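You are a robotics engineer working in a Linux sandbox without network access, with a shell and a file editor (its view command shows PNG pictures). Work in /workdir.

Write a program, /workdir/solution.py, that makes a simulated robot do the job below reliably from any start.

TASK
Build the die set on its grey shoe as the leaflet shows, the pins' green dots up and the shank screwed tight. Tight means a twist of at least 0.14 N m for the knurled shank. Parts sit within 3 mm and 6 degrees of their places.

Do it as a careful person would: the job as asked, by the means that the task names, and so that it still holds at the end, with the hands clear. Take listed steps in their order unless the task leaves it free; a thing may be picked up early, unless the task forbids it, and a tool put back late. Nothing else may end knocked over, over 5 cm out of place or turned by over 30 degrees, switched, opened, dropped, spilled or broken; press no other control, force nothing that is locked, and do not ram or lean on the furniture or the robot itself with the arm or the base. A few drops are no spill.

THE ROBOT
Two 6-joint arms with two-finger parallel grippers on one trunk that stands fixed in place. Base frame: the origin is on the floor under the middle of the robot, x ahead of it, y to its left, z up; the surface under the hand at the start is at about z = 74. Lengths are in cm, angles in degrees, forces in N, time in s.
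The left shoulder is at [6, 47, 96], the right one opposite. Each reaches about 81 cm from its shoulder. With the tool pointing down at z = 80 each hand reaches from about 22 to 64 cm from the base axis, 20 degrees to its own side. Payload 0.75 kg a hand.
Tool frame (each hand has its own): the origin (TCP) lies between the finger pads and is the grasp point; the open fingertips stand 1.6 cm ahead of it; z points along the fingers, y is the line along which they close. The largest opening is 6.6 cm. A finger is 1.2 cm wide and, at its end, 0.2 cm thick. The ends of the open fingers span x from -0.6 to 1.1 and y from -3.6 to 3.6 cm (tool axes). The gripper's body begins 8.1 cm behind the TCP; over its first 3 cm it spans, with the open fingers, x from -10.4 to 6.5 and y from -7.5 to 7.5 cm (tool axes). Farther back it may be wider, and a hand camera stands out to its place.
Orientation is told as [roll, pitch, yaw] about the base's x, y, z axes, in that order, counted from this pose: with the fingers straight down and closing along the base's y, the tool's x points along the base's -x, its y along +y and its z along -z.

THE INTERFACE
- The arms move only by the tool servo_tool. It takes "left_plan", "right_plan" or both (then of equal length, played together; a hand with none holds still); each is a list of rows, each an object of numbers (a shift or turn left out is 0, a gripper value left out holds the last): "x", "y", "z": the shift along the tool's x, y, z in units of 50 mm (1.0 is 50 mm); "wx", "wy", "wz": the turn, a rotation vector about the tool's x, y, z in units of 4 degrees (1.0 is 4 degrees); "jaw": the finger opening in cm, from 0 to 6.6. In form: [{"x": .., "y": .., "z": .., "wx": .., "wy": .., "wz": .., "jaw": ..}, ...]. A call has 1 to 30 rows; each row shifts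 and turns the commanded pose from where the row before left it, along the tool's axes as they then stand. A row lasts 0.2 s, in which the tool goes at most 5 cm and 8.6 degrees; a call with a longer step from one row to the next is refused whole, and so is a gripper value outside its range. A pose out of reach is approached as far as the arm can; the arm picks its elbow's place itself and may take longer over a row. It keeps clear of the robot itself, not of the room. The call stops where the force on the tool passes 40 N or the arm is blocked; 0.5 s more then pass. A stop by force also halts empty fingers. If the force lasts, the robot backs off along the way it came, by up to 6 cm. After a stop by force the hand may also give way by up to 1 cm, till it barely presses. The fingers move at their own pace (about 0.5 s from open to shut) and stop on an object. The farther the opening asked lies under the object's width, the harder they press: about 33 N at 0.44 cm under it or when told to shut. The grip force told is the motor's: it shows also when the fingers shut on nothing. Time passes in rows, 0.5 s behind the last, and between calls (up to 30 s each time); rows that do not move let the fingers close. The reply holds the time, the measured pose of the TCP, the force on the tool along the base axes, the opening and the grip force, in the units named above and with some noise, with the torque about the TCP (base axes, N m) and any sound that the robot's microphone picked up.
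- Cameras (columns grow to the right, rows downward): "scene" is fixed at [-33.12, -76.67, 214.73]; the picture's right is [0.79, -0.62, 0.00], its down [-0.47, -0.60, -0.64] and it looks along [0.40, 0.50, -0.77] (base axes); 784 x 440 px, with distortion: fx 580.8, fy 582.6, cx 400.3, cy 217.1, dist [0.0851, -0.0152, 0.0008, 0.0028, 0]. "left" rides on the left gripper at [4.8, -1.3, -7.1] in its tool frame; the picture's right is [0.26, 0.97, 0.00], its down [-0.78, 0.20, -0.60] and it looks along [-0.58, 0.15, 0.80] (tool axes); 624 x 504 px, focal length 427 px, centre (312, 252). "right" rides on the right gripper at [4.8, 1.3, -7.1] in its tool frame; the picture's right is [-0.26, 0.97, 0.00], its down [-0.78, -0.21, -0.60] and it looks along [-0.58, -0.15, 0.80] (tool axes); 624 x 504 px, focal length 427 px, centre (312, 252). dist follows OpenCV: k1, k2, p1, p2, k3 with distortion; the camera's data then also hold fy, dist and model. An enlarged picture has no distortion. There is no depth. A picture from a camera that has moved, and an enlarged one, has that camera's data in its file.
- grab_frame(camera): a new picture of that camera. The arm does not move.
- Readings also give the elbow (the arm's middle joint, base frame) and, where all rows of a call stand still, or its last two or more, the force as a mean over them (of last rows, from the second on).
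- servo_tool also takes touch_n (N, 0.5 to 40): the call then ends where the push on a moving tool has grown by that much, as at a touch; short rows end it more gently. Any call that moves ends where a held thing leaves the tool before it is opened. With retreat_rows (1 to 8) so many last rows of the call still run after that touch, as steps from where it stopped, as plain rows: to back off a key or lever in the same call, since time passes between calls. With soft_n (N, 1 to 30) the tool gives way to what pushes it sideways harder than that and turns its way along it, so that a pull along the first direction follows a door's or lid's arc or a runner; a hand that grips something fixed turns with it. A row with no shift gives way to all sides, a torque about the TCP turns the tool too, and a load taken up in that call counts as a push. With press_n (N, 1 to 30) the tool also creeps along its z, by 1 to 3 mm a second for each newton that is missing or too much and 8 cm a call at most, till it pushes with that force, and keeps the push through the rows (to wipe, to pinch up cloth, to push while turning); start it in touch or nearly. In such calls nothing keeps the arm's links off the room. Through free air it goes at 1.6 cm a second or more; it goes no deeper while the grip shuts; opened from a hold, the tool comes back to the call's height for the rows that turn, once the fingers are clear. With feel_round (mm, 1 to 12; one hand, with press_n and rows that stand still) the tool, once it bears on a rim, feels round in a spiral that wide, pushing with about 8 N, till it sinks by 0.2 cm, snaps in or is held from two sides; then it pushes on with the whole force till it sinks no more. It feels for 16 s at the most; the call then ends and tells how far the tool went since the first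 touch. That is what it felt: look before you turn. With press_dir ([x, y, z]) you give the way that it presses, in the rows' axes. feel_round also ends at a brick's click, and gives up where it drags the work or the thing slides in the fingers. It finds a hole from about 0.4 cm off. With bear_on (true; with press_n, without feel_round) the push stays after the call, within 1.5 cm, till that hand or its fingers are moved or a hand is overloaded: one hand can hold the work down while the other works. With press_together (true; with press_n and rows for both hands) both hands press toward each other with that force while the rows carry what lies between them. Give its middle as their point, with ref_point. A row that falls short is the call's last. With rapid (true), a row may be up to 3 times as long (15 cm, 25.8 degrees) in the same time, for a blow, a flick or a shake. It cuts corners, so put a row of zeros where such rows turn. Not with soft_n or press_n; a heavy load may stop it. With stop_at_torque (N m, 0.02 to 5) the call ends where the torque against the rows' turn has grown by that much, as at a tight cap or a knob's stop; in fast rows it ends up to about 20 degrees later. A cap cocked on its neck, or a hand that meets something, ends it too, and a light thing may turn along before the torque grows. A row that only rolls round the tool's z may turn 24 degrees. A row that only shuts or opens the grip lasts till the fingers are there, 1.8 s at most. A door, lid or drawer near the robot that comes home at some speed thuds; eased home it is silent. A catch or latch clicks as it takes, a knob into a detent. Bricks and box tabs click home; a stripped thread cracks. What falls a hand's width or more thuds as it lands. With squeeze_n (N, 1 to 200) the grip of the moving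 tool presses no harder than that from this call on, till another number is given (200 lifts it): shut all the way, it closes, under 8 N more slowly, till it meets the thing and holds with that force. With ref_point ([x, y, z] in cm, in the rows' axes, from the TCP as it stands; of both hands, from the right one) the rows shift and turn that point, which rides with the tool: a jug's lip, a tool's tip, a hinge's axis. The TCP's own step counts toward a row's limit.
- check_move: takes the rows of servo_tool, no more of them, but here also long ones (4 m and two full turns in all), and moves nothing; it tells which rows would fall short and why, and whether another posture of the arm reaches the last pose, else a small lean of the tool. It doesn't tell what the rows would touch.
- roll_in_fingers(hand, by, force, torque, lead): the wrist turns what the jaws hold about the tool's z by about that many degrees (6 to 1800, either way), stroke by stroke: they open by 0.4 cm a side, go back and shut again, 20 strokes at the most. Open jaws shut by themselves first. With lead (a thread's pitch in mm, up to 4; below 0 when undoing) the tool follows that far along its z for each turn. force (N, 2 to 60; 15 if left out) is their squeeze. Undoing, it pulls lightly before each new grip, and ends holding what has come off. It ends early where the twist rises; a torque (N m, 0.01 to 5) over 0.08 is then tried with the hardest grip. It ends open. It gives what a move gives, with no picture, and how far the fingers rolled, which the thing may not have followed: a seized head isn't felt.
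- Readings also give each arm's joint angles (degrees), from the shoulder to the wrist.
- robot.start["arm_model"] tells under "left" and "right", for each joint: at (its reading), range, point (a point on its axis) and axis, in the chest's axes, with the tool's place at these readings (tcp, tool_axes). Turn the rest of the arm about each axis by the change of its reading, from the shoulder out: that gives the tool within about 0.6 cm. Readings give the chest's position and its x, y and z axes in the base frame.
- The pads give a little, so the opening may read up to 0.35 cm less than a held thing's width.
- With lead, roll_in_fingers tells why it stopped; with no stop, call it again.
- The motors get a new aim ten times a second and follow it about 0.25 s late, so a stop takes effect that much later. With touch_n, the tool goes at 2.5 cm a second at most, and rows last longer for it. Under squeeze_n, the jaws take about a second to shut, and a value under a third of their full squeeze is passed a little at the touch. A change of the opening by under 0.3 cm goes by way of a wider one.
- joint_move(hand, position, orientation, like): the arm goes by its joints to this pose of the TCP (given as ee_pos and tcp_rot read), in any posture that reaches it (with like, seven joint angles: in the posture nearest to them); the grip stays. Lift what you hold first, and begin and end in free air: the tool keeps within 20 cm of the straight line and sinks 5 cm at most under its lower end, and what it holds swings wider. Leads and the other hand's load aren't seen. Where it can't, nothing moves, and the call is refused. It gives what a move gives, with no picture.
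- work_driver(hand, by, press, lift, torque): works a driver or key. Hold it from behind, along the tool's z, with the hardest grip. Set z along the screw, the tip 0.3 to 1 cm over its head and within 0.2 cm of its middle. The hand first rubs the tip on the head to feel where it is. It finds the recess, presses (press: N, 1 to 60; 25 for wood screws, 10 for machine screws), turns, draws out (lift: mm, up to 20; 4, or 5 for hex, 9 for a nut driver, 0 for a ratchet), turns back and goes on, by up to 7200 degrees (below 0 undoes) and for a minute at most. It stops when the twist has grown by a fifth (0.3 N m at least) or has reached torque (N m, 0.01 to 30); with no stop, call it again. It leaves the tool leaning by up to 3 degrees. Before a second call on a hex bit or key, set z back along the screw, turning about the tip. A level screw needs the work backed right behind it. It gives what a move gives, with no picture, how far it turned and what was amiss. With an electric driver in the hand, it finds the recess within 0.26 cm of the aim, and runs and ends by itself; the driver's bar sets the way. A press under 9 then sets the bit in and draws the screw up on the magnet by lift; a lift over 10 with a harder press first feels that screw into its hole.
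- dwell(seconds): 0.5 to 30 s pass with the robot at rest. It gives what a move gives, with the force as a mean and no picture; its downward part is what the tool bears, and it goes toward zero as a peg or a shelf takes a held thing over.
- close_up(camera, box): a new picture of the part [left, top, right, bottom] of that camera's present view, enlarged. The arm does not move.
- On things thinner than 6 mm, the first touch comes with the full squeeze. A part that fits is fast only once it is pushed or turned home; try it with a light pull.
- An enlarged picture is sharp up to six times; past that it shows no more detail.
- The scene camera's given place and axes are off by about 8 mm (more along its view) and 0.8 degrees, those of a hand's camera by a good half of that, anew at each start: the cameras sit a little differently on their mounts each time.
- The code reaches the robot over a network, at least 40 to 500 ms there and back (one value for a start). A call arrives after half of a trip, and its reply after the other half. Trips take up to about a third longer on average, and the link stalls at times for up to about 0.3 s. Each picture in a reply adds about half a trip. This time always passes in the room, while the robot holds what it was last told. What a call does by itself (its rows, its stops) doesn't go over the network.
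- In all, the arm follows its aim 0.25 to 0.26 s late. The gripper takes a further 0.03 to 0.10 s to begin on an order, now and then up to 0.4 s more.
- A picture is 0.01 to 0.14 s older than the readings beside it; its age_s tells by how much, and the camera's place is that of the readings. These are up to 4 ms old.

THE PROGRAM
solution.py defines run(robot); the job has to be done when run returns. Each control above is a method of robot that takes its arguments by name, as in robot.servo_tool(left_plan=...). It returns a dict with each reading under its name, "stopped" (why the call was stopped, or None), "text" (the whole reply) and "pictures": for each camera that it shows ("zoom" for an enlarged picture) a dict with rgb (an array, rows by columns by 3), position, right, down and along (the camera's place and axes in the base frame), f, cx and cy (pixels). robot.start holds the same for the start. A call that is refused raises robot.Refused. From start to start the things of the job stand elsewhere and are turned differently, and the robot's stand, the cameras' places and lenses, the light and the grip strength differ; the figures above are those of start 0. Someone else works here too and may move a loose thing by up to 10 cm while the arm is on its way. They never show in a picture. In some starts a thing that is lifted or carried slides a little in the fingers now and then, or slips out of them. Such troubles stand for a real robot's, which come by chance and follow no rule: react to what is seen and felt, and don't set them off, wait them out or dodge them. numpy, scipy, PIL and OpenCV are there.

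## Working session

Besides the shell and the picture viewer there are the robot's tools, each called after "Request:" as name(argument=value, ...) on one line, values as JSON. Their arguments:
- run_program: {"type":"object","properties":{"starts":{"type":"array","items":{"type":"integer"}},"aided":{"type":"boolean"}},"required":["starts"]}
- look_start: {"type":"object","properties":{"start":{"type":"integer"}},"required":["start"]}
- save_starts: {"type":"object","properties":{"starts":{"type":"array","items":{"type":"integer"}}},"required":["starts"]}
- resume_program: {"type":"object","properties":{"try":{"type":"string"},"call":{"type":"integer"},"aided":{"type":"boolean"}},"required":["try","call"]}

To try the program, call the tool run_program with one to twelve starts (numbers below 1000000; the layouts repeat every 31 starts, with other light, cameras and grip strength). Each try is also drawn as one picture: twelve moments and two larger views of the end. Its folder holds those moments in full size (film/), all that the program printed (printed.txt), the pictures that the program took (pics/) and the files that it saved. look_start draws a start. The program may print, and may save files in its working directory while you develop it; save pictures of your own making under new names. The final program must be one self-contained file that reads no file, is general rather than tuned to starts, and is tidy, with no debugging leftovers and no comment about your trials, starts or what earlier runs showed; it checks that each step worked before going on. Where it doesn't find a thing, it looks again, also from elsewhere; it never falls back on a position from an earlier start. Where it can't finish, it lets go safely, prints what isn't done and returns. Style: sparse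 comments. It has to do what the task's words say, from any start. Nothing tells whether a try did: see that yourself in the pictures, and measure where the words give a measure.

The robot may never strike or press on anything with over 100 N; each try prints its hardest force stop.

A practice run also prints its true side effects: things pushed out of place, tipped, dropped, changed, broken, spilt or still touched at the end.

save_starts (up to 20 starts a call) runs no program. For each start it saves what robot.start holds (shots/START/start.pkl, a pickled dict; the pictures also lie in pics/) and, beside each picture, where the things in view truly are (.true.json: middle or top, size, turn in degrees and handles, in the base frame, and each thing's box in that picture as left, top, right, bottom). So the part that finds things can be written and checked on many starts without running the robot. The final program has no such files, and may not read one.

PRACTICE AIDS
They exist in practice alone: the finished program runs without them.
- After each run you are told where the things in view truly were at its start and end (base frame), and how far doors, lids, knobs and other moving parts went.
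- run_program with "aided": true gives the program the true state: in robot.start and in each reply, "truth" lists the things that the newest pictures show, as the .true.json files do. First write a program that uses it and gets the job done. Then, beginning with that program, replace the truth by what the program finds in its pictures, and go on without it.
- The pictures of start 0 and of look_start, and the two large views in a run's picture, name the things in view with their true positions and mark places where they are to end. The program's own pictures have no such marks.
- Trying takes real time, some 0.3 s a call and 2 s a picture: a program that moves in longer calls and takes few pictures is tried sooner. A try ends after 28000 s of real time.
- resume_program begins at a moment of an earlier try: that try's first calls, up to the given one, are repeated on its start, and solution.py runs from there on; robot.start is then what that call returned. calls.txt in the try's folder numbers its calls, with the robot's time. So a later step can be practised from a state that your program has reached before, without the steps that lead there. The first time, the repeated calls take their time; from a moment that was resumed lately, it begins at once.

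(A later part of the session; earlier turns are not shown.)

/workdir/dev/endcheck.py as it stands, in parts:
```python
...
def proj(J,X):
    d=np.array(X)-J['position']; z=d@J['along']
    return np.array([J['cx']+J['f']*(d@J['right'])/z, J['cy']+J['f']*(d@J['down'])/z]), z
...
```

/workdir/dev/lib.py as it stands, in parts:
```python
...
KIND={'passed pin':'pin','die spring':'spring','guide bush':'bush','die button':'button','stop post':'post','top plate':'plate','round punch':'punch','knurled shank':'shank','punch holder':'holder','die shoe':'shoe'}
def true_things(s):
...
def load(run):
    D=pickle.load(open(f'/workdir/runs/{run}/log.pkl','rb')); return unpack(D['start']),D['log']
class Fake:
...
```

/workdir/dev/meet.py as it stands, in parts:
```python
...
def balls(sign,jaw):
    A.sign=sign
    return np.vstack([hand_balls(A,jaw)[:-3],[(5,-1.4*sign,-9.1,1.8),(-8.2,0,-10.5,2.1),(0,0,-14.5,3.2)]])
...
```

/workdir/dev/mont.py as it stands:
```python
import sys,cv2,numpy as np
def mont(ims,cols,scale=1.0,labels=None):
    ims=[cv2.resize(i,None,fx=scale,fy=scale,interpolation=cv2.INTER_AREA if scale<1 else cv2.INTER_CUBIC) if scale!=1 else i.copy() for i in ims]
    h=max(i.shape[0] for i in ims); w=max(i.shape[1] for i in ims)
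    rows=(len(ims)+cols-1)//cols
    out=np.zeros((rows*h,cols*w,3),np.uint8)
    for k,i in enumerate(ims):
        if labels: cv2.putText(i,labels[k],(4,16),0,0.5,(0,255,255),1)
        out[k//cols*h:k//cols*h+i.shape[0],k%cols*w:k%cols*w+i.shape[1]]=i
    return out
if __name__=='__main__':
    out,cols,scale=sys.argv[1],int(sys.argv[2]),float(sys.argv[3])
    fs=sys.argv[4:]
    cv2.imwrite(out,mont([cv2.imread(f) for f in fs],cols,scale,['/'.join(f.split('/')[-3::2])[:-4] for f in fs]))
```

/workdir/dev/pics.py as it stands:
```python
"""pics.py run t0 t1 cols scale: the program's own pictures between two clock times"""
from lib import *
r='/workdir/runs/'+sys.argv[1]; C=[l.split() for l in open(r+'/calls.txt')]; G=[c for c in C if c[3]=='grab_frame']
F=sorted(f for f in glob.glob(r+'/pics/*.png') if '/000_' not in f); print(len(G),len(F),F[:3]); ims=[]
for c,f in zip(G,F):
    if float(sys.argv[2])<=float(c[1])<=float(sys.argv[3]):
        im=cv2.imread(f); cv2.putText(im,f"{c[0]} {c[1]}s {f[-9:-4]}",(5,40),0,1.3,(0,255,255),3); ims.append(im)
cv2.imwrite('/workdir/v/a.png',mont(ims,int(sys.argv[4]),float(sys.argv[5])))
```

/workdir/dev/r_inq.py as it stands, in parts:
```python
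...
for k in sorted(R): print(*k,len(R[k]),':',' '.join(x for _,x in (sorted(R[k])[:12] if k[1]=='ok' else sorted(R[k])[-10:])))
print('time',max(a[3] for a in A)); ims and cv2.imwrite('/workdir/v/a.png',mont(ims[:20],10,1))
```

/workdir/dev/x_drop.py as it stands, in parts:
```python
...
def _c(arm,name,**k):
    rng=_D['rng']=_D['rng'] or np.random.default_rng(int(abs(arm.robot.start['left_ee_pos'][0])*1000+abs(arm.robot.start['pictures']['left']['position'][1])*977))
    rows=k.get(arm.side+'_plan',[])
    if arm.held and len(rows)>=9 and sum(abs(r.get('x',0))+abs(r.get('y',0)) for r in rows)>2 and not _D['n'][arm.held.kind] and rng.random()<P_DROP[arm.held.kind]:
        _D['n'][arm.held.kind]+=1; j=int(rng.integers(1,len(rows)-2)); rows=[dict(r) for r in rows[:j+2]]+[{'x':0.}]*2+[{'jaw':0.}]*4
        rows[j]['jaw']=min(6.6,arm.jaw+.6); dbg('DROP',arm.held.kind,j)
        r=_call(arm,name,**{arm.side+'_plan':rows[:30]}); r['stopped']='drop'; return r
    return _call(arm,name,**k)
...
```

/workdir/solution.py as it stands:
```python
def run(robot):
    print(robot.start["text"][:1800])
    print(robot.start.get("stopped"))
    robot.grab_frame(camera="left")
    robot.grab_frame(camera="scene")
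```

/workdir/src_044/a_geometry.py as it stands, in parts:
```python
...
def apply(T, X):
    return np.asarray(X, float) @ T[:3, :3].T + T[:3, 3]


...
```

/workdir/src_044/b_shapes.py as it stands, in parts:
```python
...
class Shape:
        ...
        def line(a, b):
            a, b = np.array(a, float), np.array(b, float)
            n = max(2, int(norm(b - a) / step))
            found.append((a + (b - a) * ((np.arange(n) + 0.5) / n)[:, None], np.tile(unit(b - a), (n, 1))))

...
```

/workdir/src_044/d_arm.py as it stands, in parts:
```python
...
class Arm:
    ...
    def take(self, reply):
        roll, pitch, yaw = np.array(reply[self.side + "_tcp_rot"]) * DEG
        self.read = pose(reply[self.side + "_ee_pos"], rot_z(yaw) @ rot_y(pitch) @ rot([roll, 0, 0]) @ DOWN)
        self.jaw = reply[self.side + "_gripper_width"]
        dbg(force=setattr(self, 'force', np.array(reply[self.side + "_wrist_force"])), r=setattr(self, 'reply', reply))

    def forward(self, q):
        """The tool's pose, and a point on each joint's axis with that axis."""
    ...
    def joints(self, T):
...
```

```bash
cd /workdir && cp final_044.py solution.py; cat dev/lib.py; cat > dev/leant.py <<'E'
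from lib import *
import re, collections
seen=collections.Counter(); ex={}
for r in sorted(glob.glob('/workdir/runs/0[2-4]*/log.pkl')):
    name=r.split('/')[-2]
    try: st,L=load(name)
    except Exception as e: continue
    for i,(n,k,rep) in enumerate(L):
        for l in (rep.get('text') or '').splitlines():
            if l.startswith(('left_','right_','chest','clock')): continue
            key=re.sub(r'-?[0-9.]+','#',l)[:110]
            seen[key]+=1; ex.setdefault(key,[]).append((name,i+1))
for k,v in seen.most_common(60): print(v,k,sorted(set(a for a,b in ex[k]))[-6:] if v<300 else '')
E
timeout 560 python3 dev/leant.py | cut -c1-260; ls runs/048_start620/pics
```

```text
import glob,pickle,sys,os,json,time
sys.path.insert(0,'/workdir/dev')
for _f in sorted(glob.glob('/workdir/src/*.py')): exec(compile(open(_f).read(),_f,'exec'))
from mont import mont
np.set_printoptions(precision=3,suppress=True,linewidth=170)
KIND={'passed pin':'pin','die spring':'spring','guide bush':'bush','die button':'button','stop post':'post','top plate':'plate','round punch':'punch','knurled shank':'shank','punch holder':'holder','die shoe':'shoe'}
def true_things(s):
    out=[]
    for ss in (s%31,s%31+31):
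      for c in ('scene','left','right'):
        try: T=json.load(open(f'/workdir/shots/{ss}/pics/000_{c}.true.json'))['things']
        except: continue
        for t in T:
            if not any(o['name']==t['name'] and norm(np.array(o['centre'])-t['centre'])<1 for o in out): out.append(t)
    return out
def true_bodies(s):
    return [Body(KIND[t['name']],pose([*t['centre'][:2],t['foot_top_z'][0]],rot_z(t['yaw']*DEG))) for t in true_things(s) if t['name'] in KIND]
def nominal_mount(h):
    s=1 if h=='left' else -1
    u,_,v=np.linalg.svd(np.array([[.2559*s,.9667,0],[-.7758,.2054*s,-.5966],[-.5767,.1527*s,.8026]]).T)
    return pose([4.81,-1.26*s,-7.09],u@v)
def draw(view,bodies,k=2,others=None,img=None):
    im=cv2.resize(np.clip(view.rgb if img is None else img,0,255).astype(np.uint8)[...,::-1],None,fx=k,fy=k,interpolation=cv2.INTER_CUBIC)
    im=(255*(im/255.)**.75).astype(np.uint8)
    for b in bodies:
        X,_=view.outline(b,bodies if others is None else others)
        for u in view.project(apply(b.T,X)): cv2.circle(im,tuple(int(x) for x in np.rint(((u+.5)*k-.5)*8)),5,(0,0,255),-1,cv2.LINE_AA,3)
    return im
def unpack(r):
    if r.get('pictures'): r={**r,'pictures':{k:{**p,'rgb':cv2.imdecode(p['rgb'],1)} for k,p in r['pictures'].items()}}
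    return r
def load(run):
    D=pickle.load(open(f'/workdir/runs/{run}/log.pkl','rb')); return unpack(D['start']),D['log']
class Fake:
    def __init__(s,start): s.start=start
NOTE={}
def dbg(*a,**k):
    NOTE.update(k)
    if a: print(*a)

def checkpoint(run,call):
    class U(pickle.Unpickler):
        def persistent_load(s,p): return {'robot':lambda:None,'none':lambda:None,'shape':lambda:SHAPES[p[1]],'class':lambda:globals()[p[1]]}[p[0]]()
    job=Job.__new__(Job); job.__dict__.update(U(open(f'/workdir/runs/{run}/ck/{call}.pkl','rb')).load()); return job
37166 left joints allow a turn about the tool's z of: [#, #] 
13812 taken 
7595 right joints allow a turn about the tool's z of: [#, #] 
4143 stops so far: #, the hardest at # N 
377 every row is in reach 
176 left hand out of reach, approached as far as the arm can: row # (row #: the arm would meet the robot's body; s ['039_start331', '039_start340', '043_start341', '043_start346', '043_start349', '043_start350']
98 right hand out of reach, approached as far as the arm can: row # (row #: the arm would meet the robot's body;  ['023_start103', '036_start213', '039_start336', '043_start341', '043_start349', '043_start350']
77 stopped in row # (left hand): the torque grew by the amount asked; the commanded pose is now the measured one ['043_start350', '043_start351', '043_start352', '046_start620', '046_start621', '046_start634']
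52 left hand would fall short: row #, #, #, #, #, #, #, #, #, #, #, #, #, #, #, #, #, #, #, #, #, #, #, #, #, #,  ['024_start1']
48 heard: thud ['043_start344', '043_start345', '043_start346', '043_start347', '043_start350', '043_start351']
39 right hand would fall short: row #, #, #, #, #, #, #, #, #, #, #, #, #, #, #, #, #, #, #, #, #, #, #, #, #, #, ['024_start1']
23 stopped in row # (left hand): the held thing left the tool; the commanded pose is now the measured one ['039_start338', '041_start424', '043_start344', '043_start349', '043_start352', '046_start620']
21 right hand would fall short: row #, #, #, #, #, #, #, #, #, #, # (row #: the arm would meet the robot's body;  ['024_start1']
15 stopped in row # (left hand): the force on the tool passed its limit at # N (the readings are from after the s ['026_start138', '030_start178', '038_start324', '039_start332', '043_start341', '046_start634']
13 right hand would fall short: row #, #, #, #, #, #, #, #, # (row #: the arm would meet the robot's body; short  ['024_start1']
12 left hand would fall short: row #, #, #, #, #, # (row #: the arm would meet the robot's body; short by # cm an ['024_start1']
12 stopped in row # (right hand): the force on the tool passed its limit at # N (the readings are from after the  ['027_start143', '035_start201', '038_start323']
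11 right hand would fall short: row #, #, #, #, #, #, #, #, #, # (row #: the arm would meet the robot's body; sho ['024_start1']
11 right hand would fall short: row #, #, #, #, #, #, #, # (row #: the arm would meet the robot's body; short by  ['024_start1']
10 right hand would fall short: row #, #, #, #, #, #, # (row #: the arm would meet the robot's body; short by # c ['024_start1']
10 right hand would fall short: row #, #, #, #, #, # (row #: the arm would meet the robot's body; short by # cm a ['024_start1']
9 left hand would fall short: row #, #, #, #, # (row #: the arm would meet the robot's body; short by # cm and # ['024_start1']
9 left hand out of reach, approached as far as the arm can: row # (row #: joint # at its end (# is at the should ['025_start127', '036_start212', '043_start345']
8 left hand would fall short: row #, #, #, #, #, #, #, # (row #: the arm would meet the robot's body; short by # ['024_start1']
8 left hand would fall short: row # (row #: the arm would meet the robot's body; short by # cm and # degrees; no ['024_start1']
8 left hand would fall short: row #, #, #, # (row #: the arm would meet the robot's body; short by # cm and # de ['024_start1']
7 right hand would fall short: row #, #, #, # (row #: the arm would meet the robot's body; short by # cm and # d ['024_start1']
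7 right hand would fall short: row #, #, # (row #: the arm would meet the robot's body; short by # cm and # degr ['024_start1']
7 left hand would fall short: row #, #, #, #, #, #, #, #, # (row #: the arm would meet the robot's body; short b ['024_start1']
7 left hand would fall short: row #, #, #, #, #, #, #, #, #, #, # (row #: the arm would meet the robot's body; s ['024_start1']
6 stopped in row # (right hand): the held thing left the tool; the commanded pose is now the measured one ['021_start107', '026_start119', '029_start155', '038_start310', '039_start338', '041_start424']
6 left hand would fall short: row #, #, #, #, #, #, #, #, #, #, #, #, #, #, #, #, #, #, #, #, #, #, #, #, #, # ( ['024_start1']
6 left hand would fall short: row #, #, # (row #: the arm would meet the robot's body; short by # cm and # degre ['024_start1']
6 left hand would fall short: row #, # (row #: the arm would meet the robot's body; short by # cm and # degrees; ['024_start1']
6 right hand would fall short: row #, # (row #: the arm would meet the robot's body; short by # cm and # degrees ['024_start1']
6 left hand would fall short: row #, #, #, #, #, #, #, #, #, # (row #: the arm would meet the robot's body; shor ['024_start1']
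6 left hand would fall short: row #, #, #, #, #, #, # (row #: the arm would meet the robot's body; short by # cm ['024_start1']
5 right hand would fall short: row #, #, #, #, # (row #: the arm would meet the robot's body; short by # cm and  ['024_start1']
4 right hand out of reach, approached as far as the arm can: row # (row #: joint # at its end (# is at the shoul ['023_start103', '027_start141', '036_start210', '043_start349']
4 right hand would fall short: row #, #, #, #, #, #, #, #, #, #, #, # (row #: the arm would meet the robot's bod ['024_start1']
4 left hand would fall short: row #, #, #, #, #, #, #, #, #, #, #, # (row #: the arm would meet the robot's body ['024_start1']
3 left hand would fall short: row #, #, #, #, #, #, #, #, #, #, #, #, # (row #: the arm would meet the robot's b ['024_start1']
3 right hand would fall short: row # (row #: the arm would meet the robot's body; short by # cm and # degrees; n ['024_start1']
2 left hand would fall short: row #, #, #, #, #, #, #, #, #, #, #, #, #, #, #, #, #, #, #, #, #, #, #, #, # (row ['024_start1']
2 right hand would fall short: row # (row #: the arm would meet the robot's body; short by # cm and # degrees; a ['024_start1']
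2 left hand would fall short: row # (row #: the arm would meet the other arm; short by # cm and # degrees; anoth ['024_start1']
2 left hand would fall short: row # (row #: joint # at its end (# is at the shoulder); short by # cm and # degre ['024_start1']
2 right hand would fall short: row # (row #: joint # at its end (# is at the shoulder); short by # cm and # degr ['024_start1']
2 left hand out of reach, approached as far as the arm can: row # (row #: the arm is stretched; short by # cm an ['025_start127']
1 left hand would fall short: row #, #, #, #, #, #, #, #, #, #, #, #, #, #, #, #, #, #, #, # (row #: joint # at  ['024_start1']
1 right hand would fall short: row # (row #: the arm is stretched; short by # cm and # degrees; another posture  ['024_start1']
1 right hand would fall short: row #, #, #, #, #, #, #, #, #, #, #, # (row #: the arm is stretched; short by # c ['024_start1']
1 left hand would fall short: row #, #, #, #, #, #, #, #, # (row #: joint # at its end (# is at the shoulder); s ['024_start1']
1 right hand would fall short: row #, #, #, #, #, #, #, #, #, # (row #: joint # at its end (# is at the shoulder ['024_start1']
1 left hand would fall short: row #, #, #, #, #, #, #, #, #, #, #, #, #, #, #, #, #, #, #, #, #, #, # (row #: th ['024_start1']
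1 right hand would fall short: row #, # (row #: joint # at its end (# is at the shoulder); short by # cm and # d ['024_start1']
1 left hand would fall short: row #, #, #, #, #, #, #, #, #, #, #, #, #, #, #, #, # (row #: the arm would meet t ['024_start1']
1 left hand would fall short: row #, #, #, #, #, #, #, #, #, #, #, #, #, #, #, #, #, #, #, #, # (row #: the arm  ['024_start1']
1 left hand would fall short: row #, #, #, #, #, #, #, #, #, # (row #: the arm would meet the other arm; short b ['024_start1']
1 left hand would fall short: row #, #, #, #, #, #, # (row #: joint # at its end (# is at the shoulder); short b ['024_start1']
217_left.json
217_left.png
219_scene.json
219_scene.png
```

View /workdir/runs/048_start620/film.png

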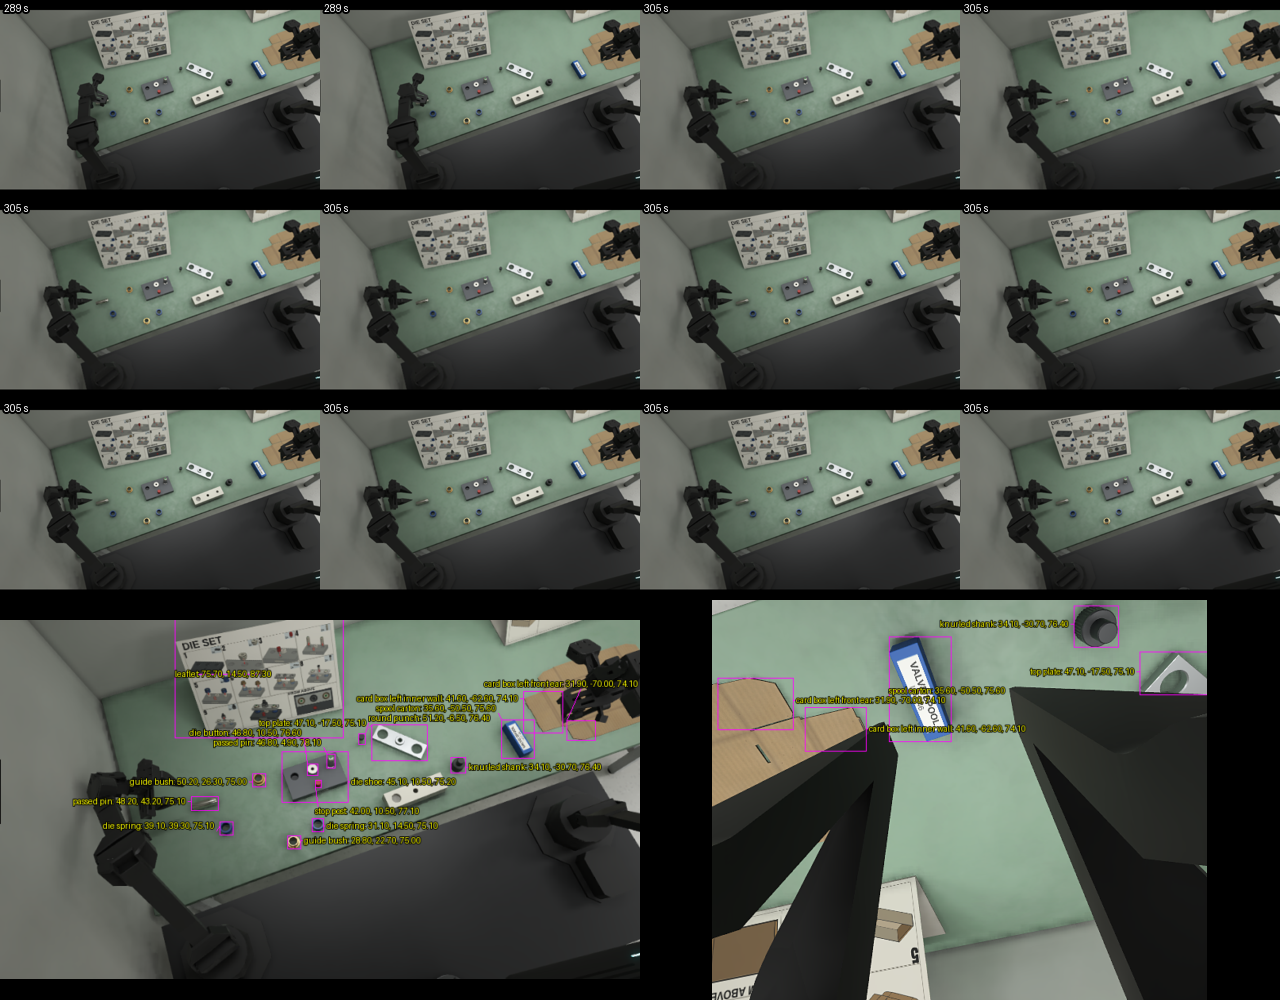

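```bash
cd /workdir && cat runs/048_start620/pics/219_scene.json; echo; cat > dev/wall.py <<'E'
from lib import *
def top(f,lo=(10,30),hi=(100,85),k=4):
    J=json.load(open(f[:-4]+'.json')); im=cv2.imread(f)
    xs=np.arange(hi[0],lo[0],-1/k); ys=np.arange(hi[1],lo[1],-1/k)
    P=np.stack([*np.meshgrid(xs,ys,indexing='ij'),np.full((len(xs),len(ys)),74.)],-1)-J['position']
    C=P@np.array([J['right'],J['down'],J['along']]).T
    K=np.array([[J['f'],0,J['cx']],[0,J.get('fy',J['f']),J['cy']],[0,0,1]])
    uv=cv2.projectPoints(C.reshape(-1,3),np.zeros(3),np.zeros(3),K,np.array(J.get('dist',[0]*5),float))[0].reshape(*C.shape[:2],2).astype(np.float32)
    return cv2.remap(im,uv[...,0],uv[...,1],cv2.INTER_LINEAR)
ims=[]
for s in range(31):
    sh=[t for t in true_things(s) if t['name']=='die shoe'][0]['centre']
    t=top(f'/workdir/shots/{s}/pics/000_scene.png',(sh[0]-35,sh[1]-10),(sh[0]+55,sh[1]+75),2.5)
    for y in (50,55,60): cv2.line(t,(int((75-y)*2.5),0),(int((75-y)*2.5),20),(0,0,255),1); cv2.line(t,(int((75-y)*2.5),100),(int((75-y)*2.5),110),(0,0,255),1)
    cv2.circle(t,(int(75*2.5),int(55*2.5)),2,(0,255,255),-1)
    cv2.putText(t,f'{s} y{sh[1]}',(100,215),0,.5,(0,255,255),1); ims.append(t)
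cv2.imwrite('/workdir/v/a.png',mont(ims,8,1))
st=pickle.load(open('/workdir/shots/0/start.pkl','rb')); a=Arm(Fake(st),'left'); print(a.links,a.shoulder)
for p,r in (([48.55,47.74,87.41],[-7.8,-45.6,-93.5]),([49.21,46.95,85.82],[.4,-49.1,-102.7])):
    a.take({'left_ee_pos':p,'left_tcp_rot':r,'left_gripper_width':3.7,'left_wrist_force':[0,0,0]}); q=a.joints(a.read); X=apply(a.read,a.balls[:,:3])
    print(q/DEG,a.forward(q)[1][3],(X[:,1]+a.balls[:,3]).max())
print('parts, max y rel. shoe', sorted(round(max(t['centre'][1] for t in true_things(s) if t['name'] in KIND)-[t for t in true_things(s) if t['name']=='die shoe'][0]['centre'][1],1) for s in range(31))[-8:])
res=[]
for r in sorted(glob.glob('/workdir/runs/0[34]*/log.pkl')):
    name=r.split('/')[-2]
    try: st,L=load(name)
    except Exception: continue
    m=(0,0)
    for i,(n,k,rep) in enumerate(L):
        t=rep.get('text') or ''
        if 'leant' in t or 'blocked' in t: print(name,i+1,[l for l in t.splitlines() if 'leant' in l or 'blocked' in l])
        if 'left_ee_pos' in rep:
            a.take(rep); m=max(m,(round(a.forward(a.joints(a.read))[1][3][1],1),i+1))
    res.append((m,name))
print(sorted(res)[-10:])
E
timeout 560 python3 dev/wall.py | cut -c1-600 | head -40
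```

```text
{"position": [-3.89, 25.3, 206.32], "right": [-0.3394, -0.9407, 0.0], "down": [-0.8912, 0.3215, -0.3198], "along": [0.3009, -0.1085, -0.9475], "f": 580.8, "cx": 400.3, "cy": 217.1, "fy": 582.6, "dist": [0.0851, -0.0152, 0.0008, 0.0028, 0], "model": "radial", "age_s": 0.042}
[30.589 30.002 19.973] [ 6.   47.   96.01]
[ 17.664  47.688  73.077 -37.686  88.497 125.642] [ 52.119  61.686 101.255] 67.70513442240187
[ 17.59   50.588  72.855 -41.066  87.263 133.86 ] [52.393 61.707 98.897] 67.72756007881773
parts, max y rel. shoe [32.4, 32.4, 33.4, 33.7, 34.8, 36.3, 36.4, 37.0]
[((np.float64(49.1), 174), '039_start335'), ((np.float64(50.4), 743), '043_start344'), ((np.float64(50.7), 159), '038_start320'), ((np.float64(52.2), 792), '043_start342'), ((np.float64(55.7), 196), '043_start345'), ((np.float64(58.0), 673), '043_start341'), ((np.float64(58.1), 470), '039_start332'), ((np.float64(59.8), 158), '043_start352'), ((np.float64(64.5), 281), '043_start351'), ((np.float64(67.0), 651), '034_start201')]
```

View /workdir/v/a.png

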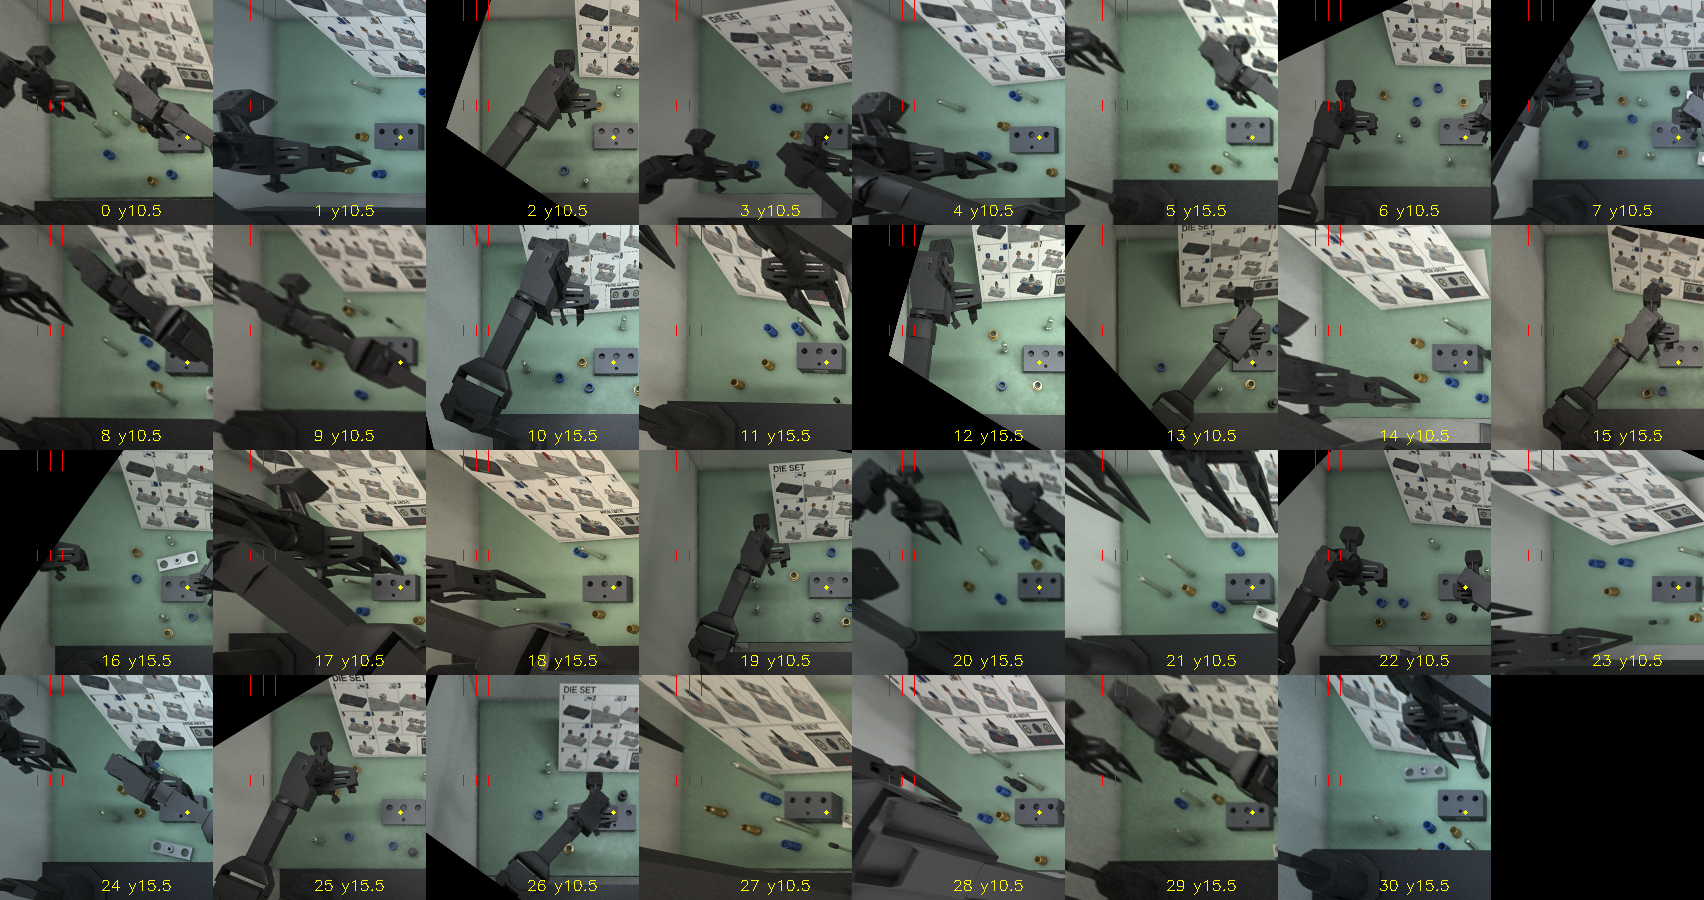

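```bash
cd /workdir && grep -n "front" src/*.py; grep -n "def bench_front" -A32 src/e_map.py; grep -n "def draw_up" -A32 src/e_map.py; python3 dev/rd.py 046_start634 left 121 129; python3 dev/tx.py 046_start634 125; dev/d runs/046_start634 | grep -E "^\[(11[5-9]|12[0-9])\]" | cut -c1-150; cat dev/plan_drop.py
```

```text
src/d_arm.py:10:# The upper front edge (x, z) of the room round its own stand that the robot keeps the hands out of.
src/e_map.py:71:    free &= (X[:, 0] > world.front - 1) & (world.leaflet.distance(X) > 0.7) & (world.leaflet.distance(above) > 0)
src/e_map.py:229:    """The standing leaflet as an obstacle: a wedge that rises away from its front edge."""
src/e_map.py:265:        self.lost, self.front = {}, AREA[0, 0]
src/e_map.py:556:        self.front = X[np.argmax(bench.sum(1) > 0.8 * seen.sum(1) + 1), 0, 0]
src/f_plan.py:116:        on_bench = x > world.front + 4 and X[:, 0].min() > max(21, world.front + 0.5)
546:    def draw_up(self, views):
547-        """Makes the map from the first pictures: the big parts first, as they tell the arms' errors best."""
548-        for view in views[::-1]:
549-            self.update(view, 0.85, BLOCKS + ("plate",))
550-        for arm in self.arms:
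551-            self.doubt(arm, 0.15, self.loose)
552-        for view in views[::-1]:
553-            self.update(view, 0.92)
554-        grids, bench, seen = zip(*(top_view(view, "bench", TABLE, 0.5) for view in views))
555-        X, bench, seen = grids[0], sum(bench), sum(seen)
556-        self.front = X[np.argmax(bench.sum(1) > 0.8 * seen.sum(1) + 1), 0, 0]
557-        self.leaflet.find(X, bench, seen - bench)
558-        for view in views:
559-            if self.missing():
560-                self.update(view)
121 servo 2 177.6 [61.14, 9.34, 79.03] [-4.4, -25.1, -25.3] 3.76 0.1 [7.4, -5.0, 0.1] [61.8, 43.3] 
122 servo 3 179.0 [61.18, 9.39, 79.03] [-4.2, -25.1, -25.4] 2.15 32.5 [5.4, -4.3, -0.8] [61.8, 43.3] 
123 servo 6 180.8 [61.05, 9.59, 81.79] [-3.7, -24.3, -25.5] 2.15 33.1 [1.7, -1.4, -7.5] [59.6, 42.0] 
124 grab_frame []
125 servo 8 182.3 [59.79, 9.75, 81.52] [-3.5, -22.0, -26.3] 2.15 32.6 [-7.8, 4.7, -3.8] [58.2, 44.8] stopped in row 3 (left hand): the force on the tool passed i
126 servo 14 185.8 [52.14, 5.52, 84.72] [-3.6, -24.8, -34.7] 2.15 33.4 [12.6, -13.0, -4.7] [44.9, 65.0] 
127 grab_frame []
128 servo 5 187.9 [51.97, 5.21, 83.02] [-4.2, -25.6, -34.6] 2.15 33.5 [2.3, -1.7, 1.4] [46.0, 66.7] 
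129 grab_frame []
125 servo_tool {} | left joints allow a turn about the tool's z of: [180.0, -160.0] stops so far: 1, the hardest at 40 N stopped in row 3 (left hand): the force on the tool passed its limit at 40 N (the readings are from after the stop); the commanded pose is now the measured one
[115] PIC left 0.1s pin:0.65/0.88 | absent []
[118] PIC left 0.1s pin:0.61/0.87 | absent []
[124] PIC left 0.1s pin:0.73/0.97 | absent []
[125] STOPPED stopped in row 3 (left hand): the force on the tool passed its limit at 40 N (the readings are from after the stop); the commanded pose 
[127] PIC left 0.2s shank:0.83/0.93 pin:0.76/0.96 shoe:0.93/1.00 | absent []
[129] PIC left 0.2s shank:0.87/0.91 pin:0.72/0.98 button:0.37/0.98 shoe:0.91/0.99 | absent []
from plan_all import *
def chain(M,b,goal):
    o=[]
    for _ in range(5):
        for slack in (0,1):
            c=Planner(M,b,slack).next_carry(goal)
            if c: break
        else: return o+['FAIL']
        o.append(f"{c.arm.side[0].upper()}{np.arctan2(-c.hold.grip[0,2],-c.hold.grip[2,2])/DEG+.01:.0f}"+'m'*c.hold.makeshift+'s'*slack+(f'_{lean_of(c.goal)/DEG:.0f}' if lean_of(c.goal)>.01 else '')); b.T=c.goal
        if c.goal is goal: return o
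        b.T=b.shape.resting(b.xy,yaw=yaw_of(b.T)) if lean_of(b.T)<1 else b.shape.resting(b.xy,TABLE,b.shape.lying*DEG,np.arctan2(b.T[1,2],b.T[0,2]))
    return o+['LOOP']
rng=np.random.default_rng(int(sys.argv[1]))
for k,lean in [(10,110)]*4+[(9,82.5),(6,103.5),(4,90),(2,90),(1,90),(0,90)]*2+[(6,180),(0,180),(10,180),(9,180),(1,180)]:
    s=rng.integers(31); M=world_of(s); t0=time.time()
    try:
      for kind,seat,_ in STEPS[:k]: M.build_in(M.of(kind)[0],pose(seat))
      kind,seat,_=STEPS[k]; b=M.of(kind)[0]; goal=M.shoe.T@pose(seat); a=b.xy
    except IndexError: continue
    while True:
        xy=a+(goal[:2,3]-a)*rng.random()+rng.normal(0,4,2); yaw=rng.uniform(0,360); b.T=b.shape.resting(xy,TABLE,lean*DEG,yaw*DEG)
        room=min(o.distance(b.hull).min() for o in M.bodies if o is not b)
        if room>0: break
    print(kind,lean,'layout',s,xy.round(),round(yaw),'room',round(room,1),'>'.join(chain(M,b,goal)),round(time.time()-t0),flush=True)
```

```bash
cd /workdir && grep -v -E "s (servo_tool|grab_frame|dwell)$" runs/045_start621/calls.txt | head; awk '$1>=95 && $1<=290 {printf "%s:%s%s ", $1, $2, substr($4,1,1)}' runs/045_start621/calls.txt; python3 dev/pics.py 045_start621 170 430 7 0.42; grep -n "AREA" src/*.py | head; grep -n "def top_view" -A14 src/*.py; sed -n 60,76p src/e_map.py
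```

```text
95:150.2g 96:152.3s 97:152.3g 98:153.3s 99:154.1s 100:154.9s 101:155.7s 102:155.8g 103:157.2s 104:158.6s 105:160.0s 106:160.1g 107:167.0s 108:167.8s 109:174.0s 110:174.1g 111:176.2s 112:176.3g 113:177.8s 114:178.5s 115:179.5s 116:180.9s 117:182.7s 118:182.8g 119:185.1s 120:185.2g 121:187.4s 122:188.6s 123:188.7g 124:190.5s 125:191.5s 126:192.4s 127:193.2s 128:194.2s 129:195.2s 130:196.0s 131:196.1g 132:197.5s 133:198.9s 134:200.3s 135:200.4g 136:204.1s 137:204.2g 138:206.1s 139:207.3s 140:207.4g 141:209.5s 142:210.5s 143:211.7s 144:213.5s 145:215.3s 146:215.4g 147:218.4s 148:218.5g 149:220.5s 150:221.7s 151:222.5s 152:222.6g 153:224.3s 154:225.5s 155:226.5s 156:227.3s 157:228.1s 158:229.6s 159:230.4s 160:230.5g 161:232.0s 162:232.8s 163:233.6s 164:234.6s 165:235.3s 166:236.9s 167:237.7s 168:237.8g 169:240.3s 170:241.1s 171:242.0s 172:243.0s 173:244.2s 174:245.0s 175:245.8s 176:247.4s 177:248.4s 178:248.4g 179:252.5s 180:253.3s 181:254.3s 182:255.3s 183:256.1s 184:257.2s 185:258.4s 186:259.2s 187:260.4s 188:261.2s 189:262.0s 190:263.2s 191:264.0s 192:264.8s 193:266.1s 194:267.7s 195:268.5s 196:270.7s 197:270.7g 198:278.9s 199:285.5s 200:286.8s 201:291.1s 202:291.1g 203:293.5s 204:294.9s 205:295.7s 206:295.7g 207:297.2s 208:298.2s 209:299.0s 210:299.8s 211:300.6s 212:300.7g 213:302.1s 214:303.6s 215:305.0s 216:305.1g 217:306.7s 218:306.8g 219:309.2s 220:310.4s 221:310.5g 222:312.8s 223:313.6s 224:314.6s 225:316.0s 226:317.8s 227:317.9g 228:320.2s 229:320.3g 230:322.3s 231:322.4g 232:323.7s 233:324.9s 234:325.8s 235:326.8s 236:327.6s 237:328.4s 238:330.0s 239:331.0s 240:332.0s 241:332.1g 242:333.5s 243:334.3s 244:335.1s 245:335.9s 246:337.4s 247:338.4s 248:339.4s 249:340.2s 250:341.0s 251:341.8s 252:341.9g 253:343.5s 254:345.1s 255:346.5s 256:346.5g 257:350.3s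 258:350.4g 259:352.4s 260:353.6s 261:353.6g 262:355.6s 263:356.4s 264:357.2s 265:358.2s 266:359.0s 267:360.4s 268:362.1s 269:362.2g 270:364.8s 271:364.9g 272:366.8s 273:366.9g 274:368.2s 275:369.2s 276:370.0s 277:371.0s 278:371.7s 279:372.5s 280:373.3s 281:374.1s 282:374.9s 283:375.0g 284:376.5s 285:377.9s 286:379.2s 287:379.3g 288:384.8s 289:384.8g 290:387.5s 151 151 ['/workdir/runs/045_start621/pics/004_left.png', '/workdir/runs/045_start621/pics/006_left.png', '/workdir/runs/045_start621/pics/008_left.png']
src/c_view.py:155:            tone = cv2.resize(self.tones[by_hue], None, fx=scale, fy=scale, interpolation=cv2.INTER_AREA)
src/c_view.py:158:            weight = cv2.resize(self.heed, xx.shape[::-1], interpolation=cv2.INTER_AREA) / (xx + yy + 6e-4)
src/c_view.py:196:        colour = cv2.resize(self.colour(finish), None, fx=scale, fy=scale, interpolation=cv2.INTER_AREA)
src/e_map.py:6:AREA = np.array([[15.0, -44.0], [80.0, 62.0]])
src/e_map.py:23:    x, y = (np.arange(a, b, cell) for a, b in AREA.T)
src/e_map.py:70:    free = view.shows(X, 0.15) & (X[:, :2] > AREA[0] + 3).all(1) & (X[:, :2] < AREA[1]).all(1) & (view.depth(X) < 60)
src/e_map.py:78:        return cv2.GaussianBlur(cv2.resize(image, None, fx=0.25, fy=0.25, interpolation=cv2.INTER_AREA), (0, 0), width)
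src/e_map.py:265:        self.lost, self.front = {}, AREA[0, 0]
src/e_map.py:21:def top_view(view, colour, z, cell):
src/e_map.py-22-    """The picture's colour map laid on the height z, and where on it the camera sees."""
src/e_map.py-23-    x, y = (np.arange(a, b, cell) for a, b in AREA.T)
src/e_map.py-24-    X = np.stack(np.broadcast_arrays(x[:, None], y, z), -1).astype(float)
src/e_map.py-25-    uv = view.project(X)
src/e_map.py-26-    seen = (uv > 3).all(2) & (uv < view.size - 4).all(2) & (view.depth(X) < 75)
src/e_map.py-27-    seen[seen] = view.shows(X[seen], 0.15)
src/e_map.py-28-    return X, sample(view.colour(colour), uv) * seen, seen.astype(np.float32)
src/e_map.py-29-
src/e_map.py-30-
src/e_map.py-31-def smear(image, kernel):
src/e_map.py-32-    return cv2.filter2D(image, -1, kernel.astype(np.float32) / kernel.sum(), borderType=cv2.BORDER_CONSTANT)
src/e_map.py-33-
src/e_map.py-34-
src/e_map.py-35-def sightings(view, kind):
        at = np.unravel_index(score.argmax(), score.shape)
        found.append(pose([*X[at][:2], TABLE], rot_z(yaws[best[at]])))
        score[norm(X - X[at]) < (5 if shape.box else 2.5)] = 0
    return found + [T @ pose(0, rot_z(np.pi)) for T in found if kind == "shoe"]


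def unexplained(view, world):
    """The view, blind to the fingers, the leaflet, the known bodies and all that is off the bench."""
    uv = np.dstack(np.meshgrid(*(np.arange(1.5, n, 4) for n in view.size)))
    X, above = (view.on_level(uv.reshape(-1, 2), TABLE + z) for z in (0, 8))
    free = view.shows(X, 0.15) & (X[:, :2] > AREA[0] + 3).all(1) & (X[:, :2] < AREA[1]).all(1) & (view.depth(X) < 60)
    free &= (X[:, 0] > world.front - 1) & (world.leaflet.distance(X) > 0.7) & (world.leaflet.distance(above) > 0)
    return view.without(world.bodies, free.reshape(uv.shape[:2]))


def strangers(rest, kind):
    """Pixels round which such a view has edges and the part's colour, each with how much it stands out."""
```

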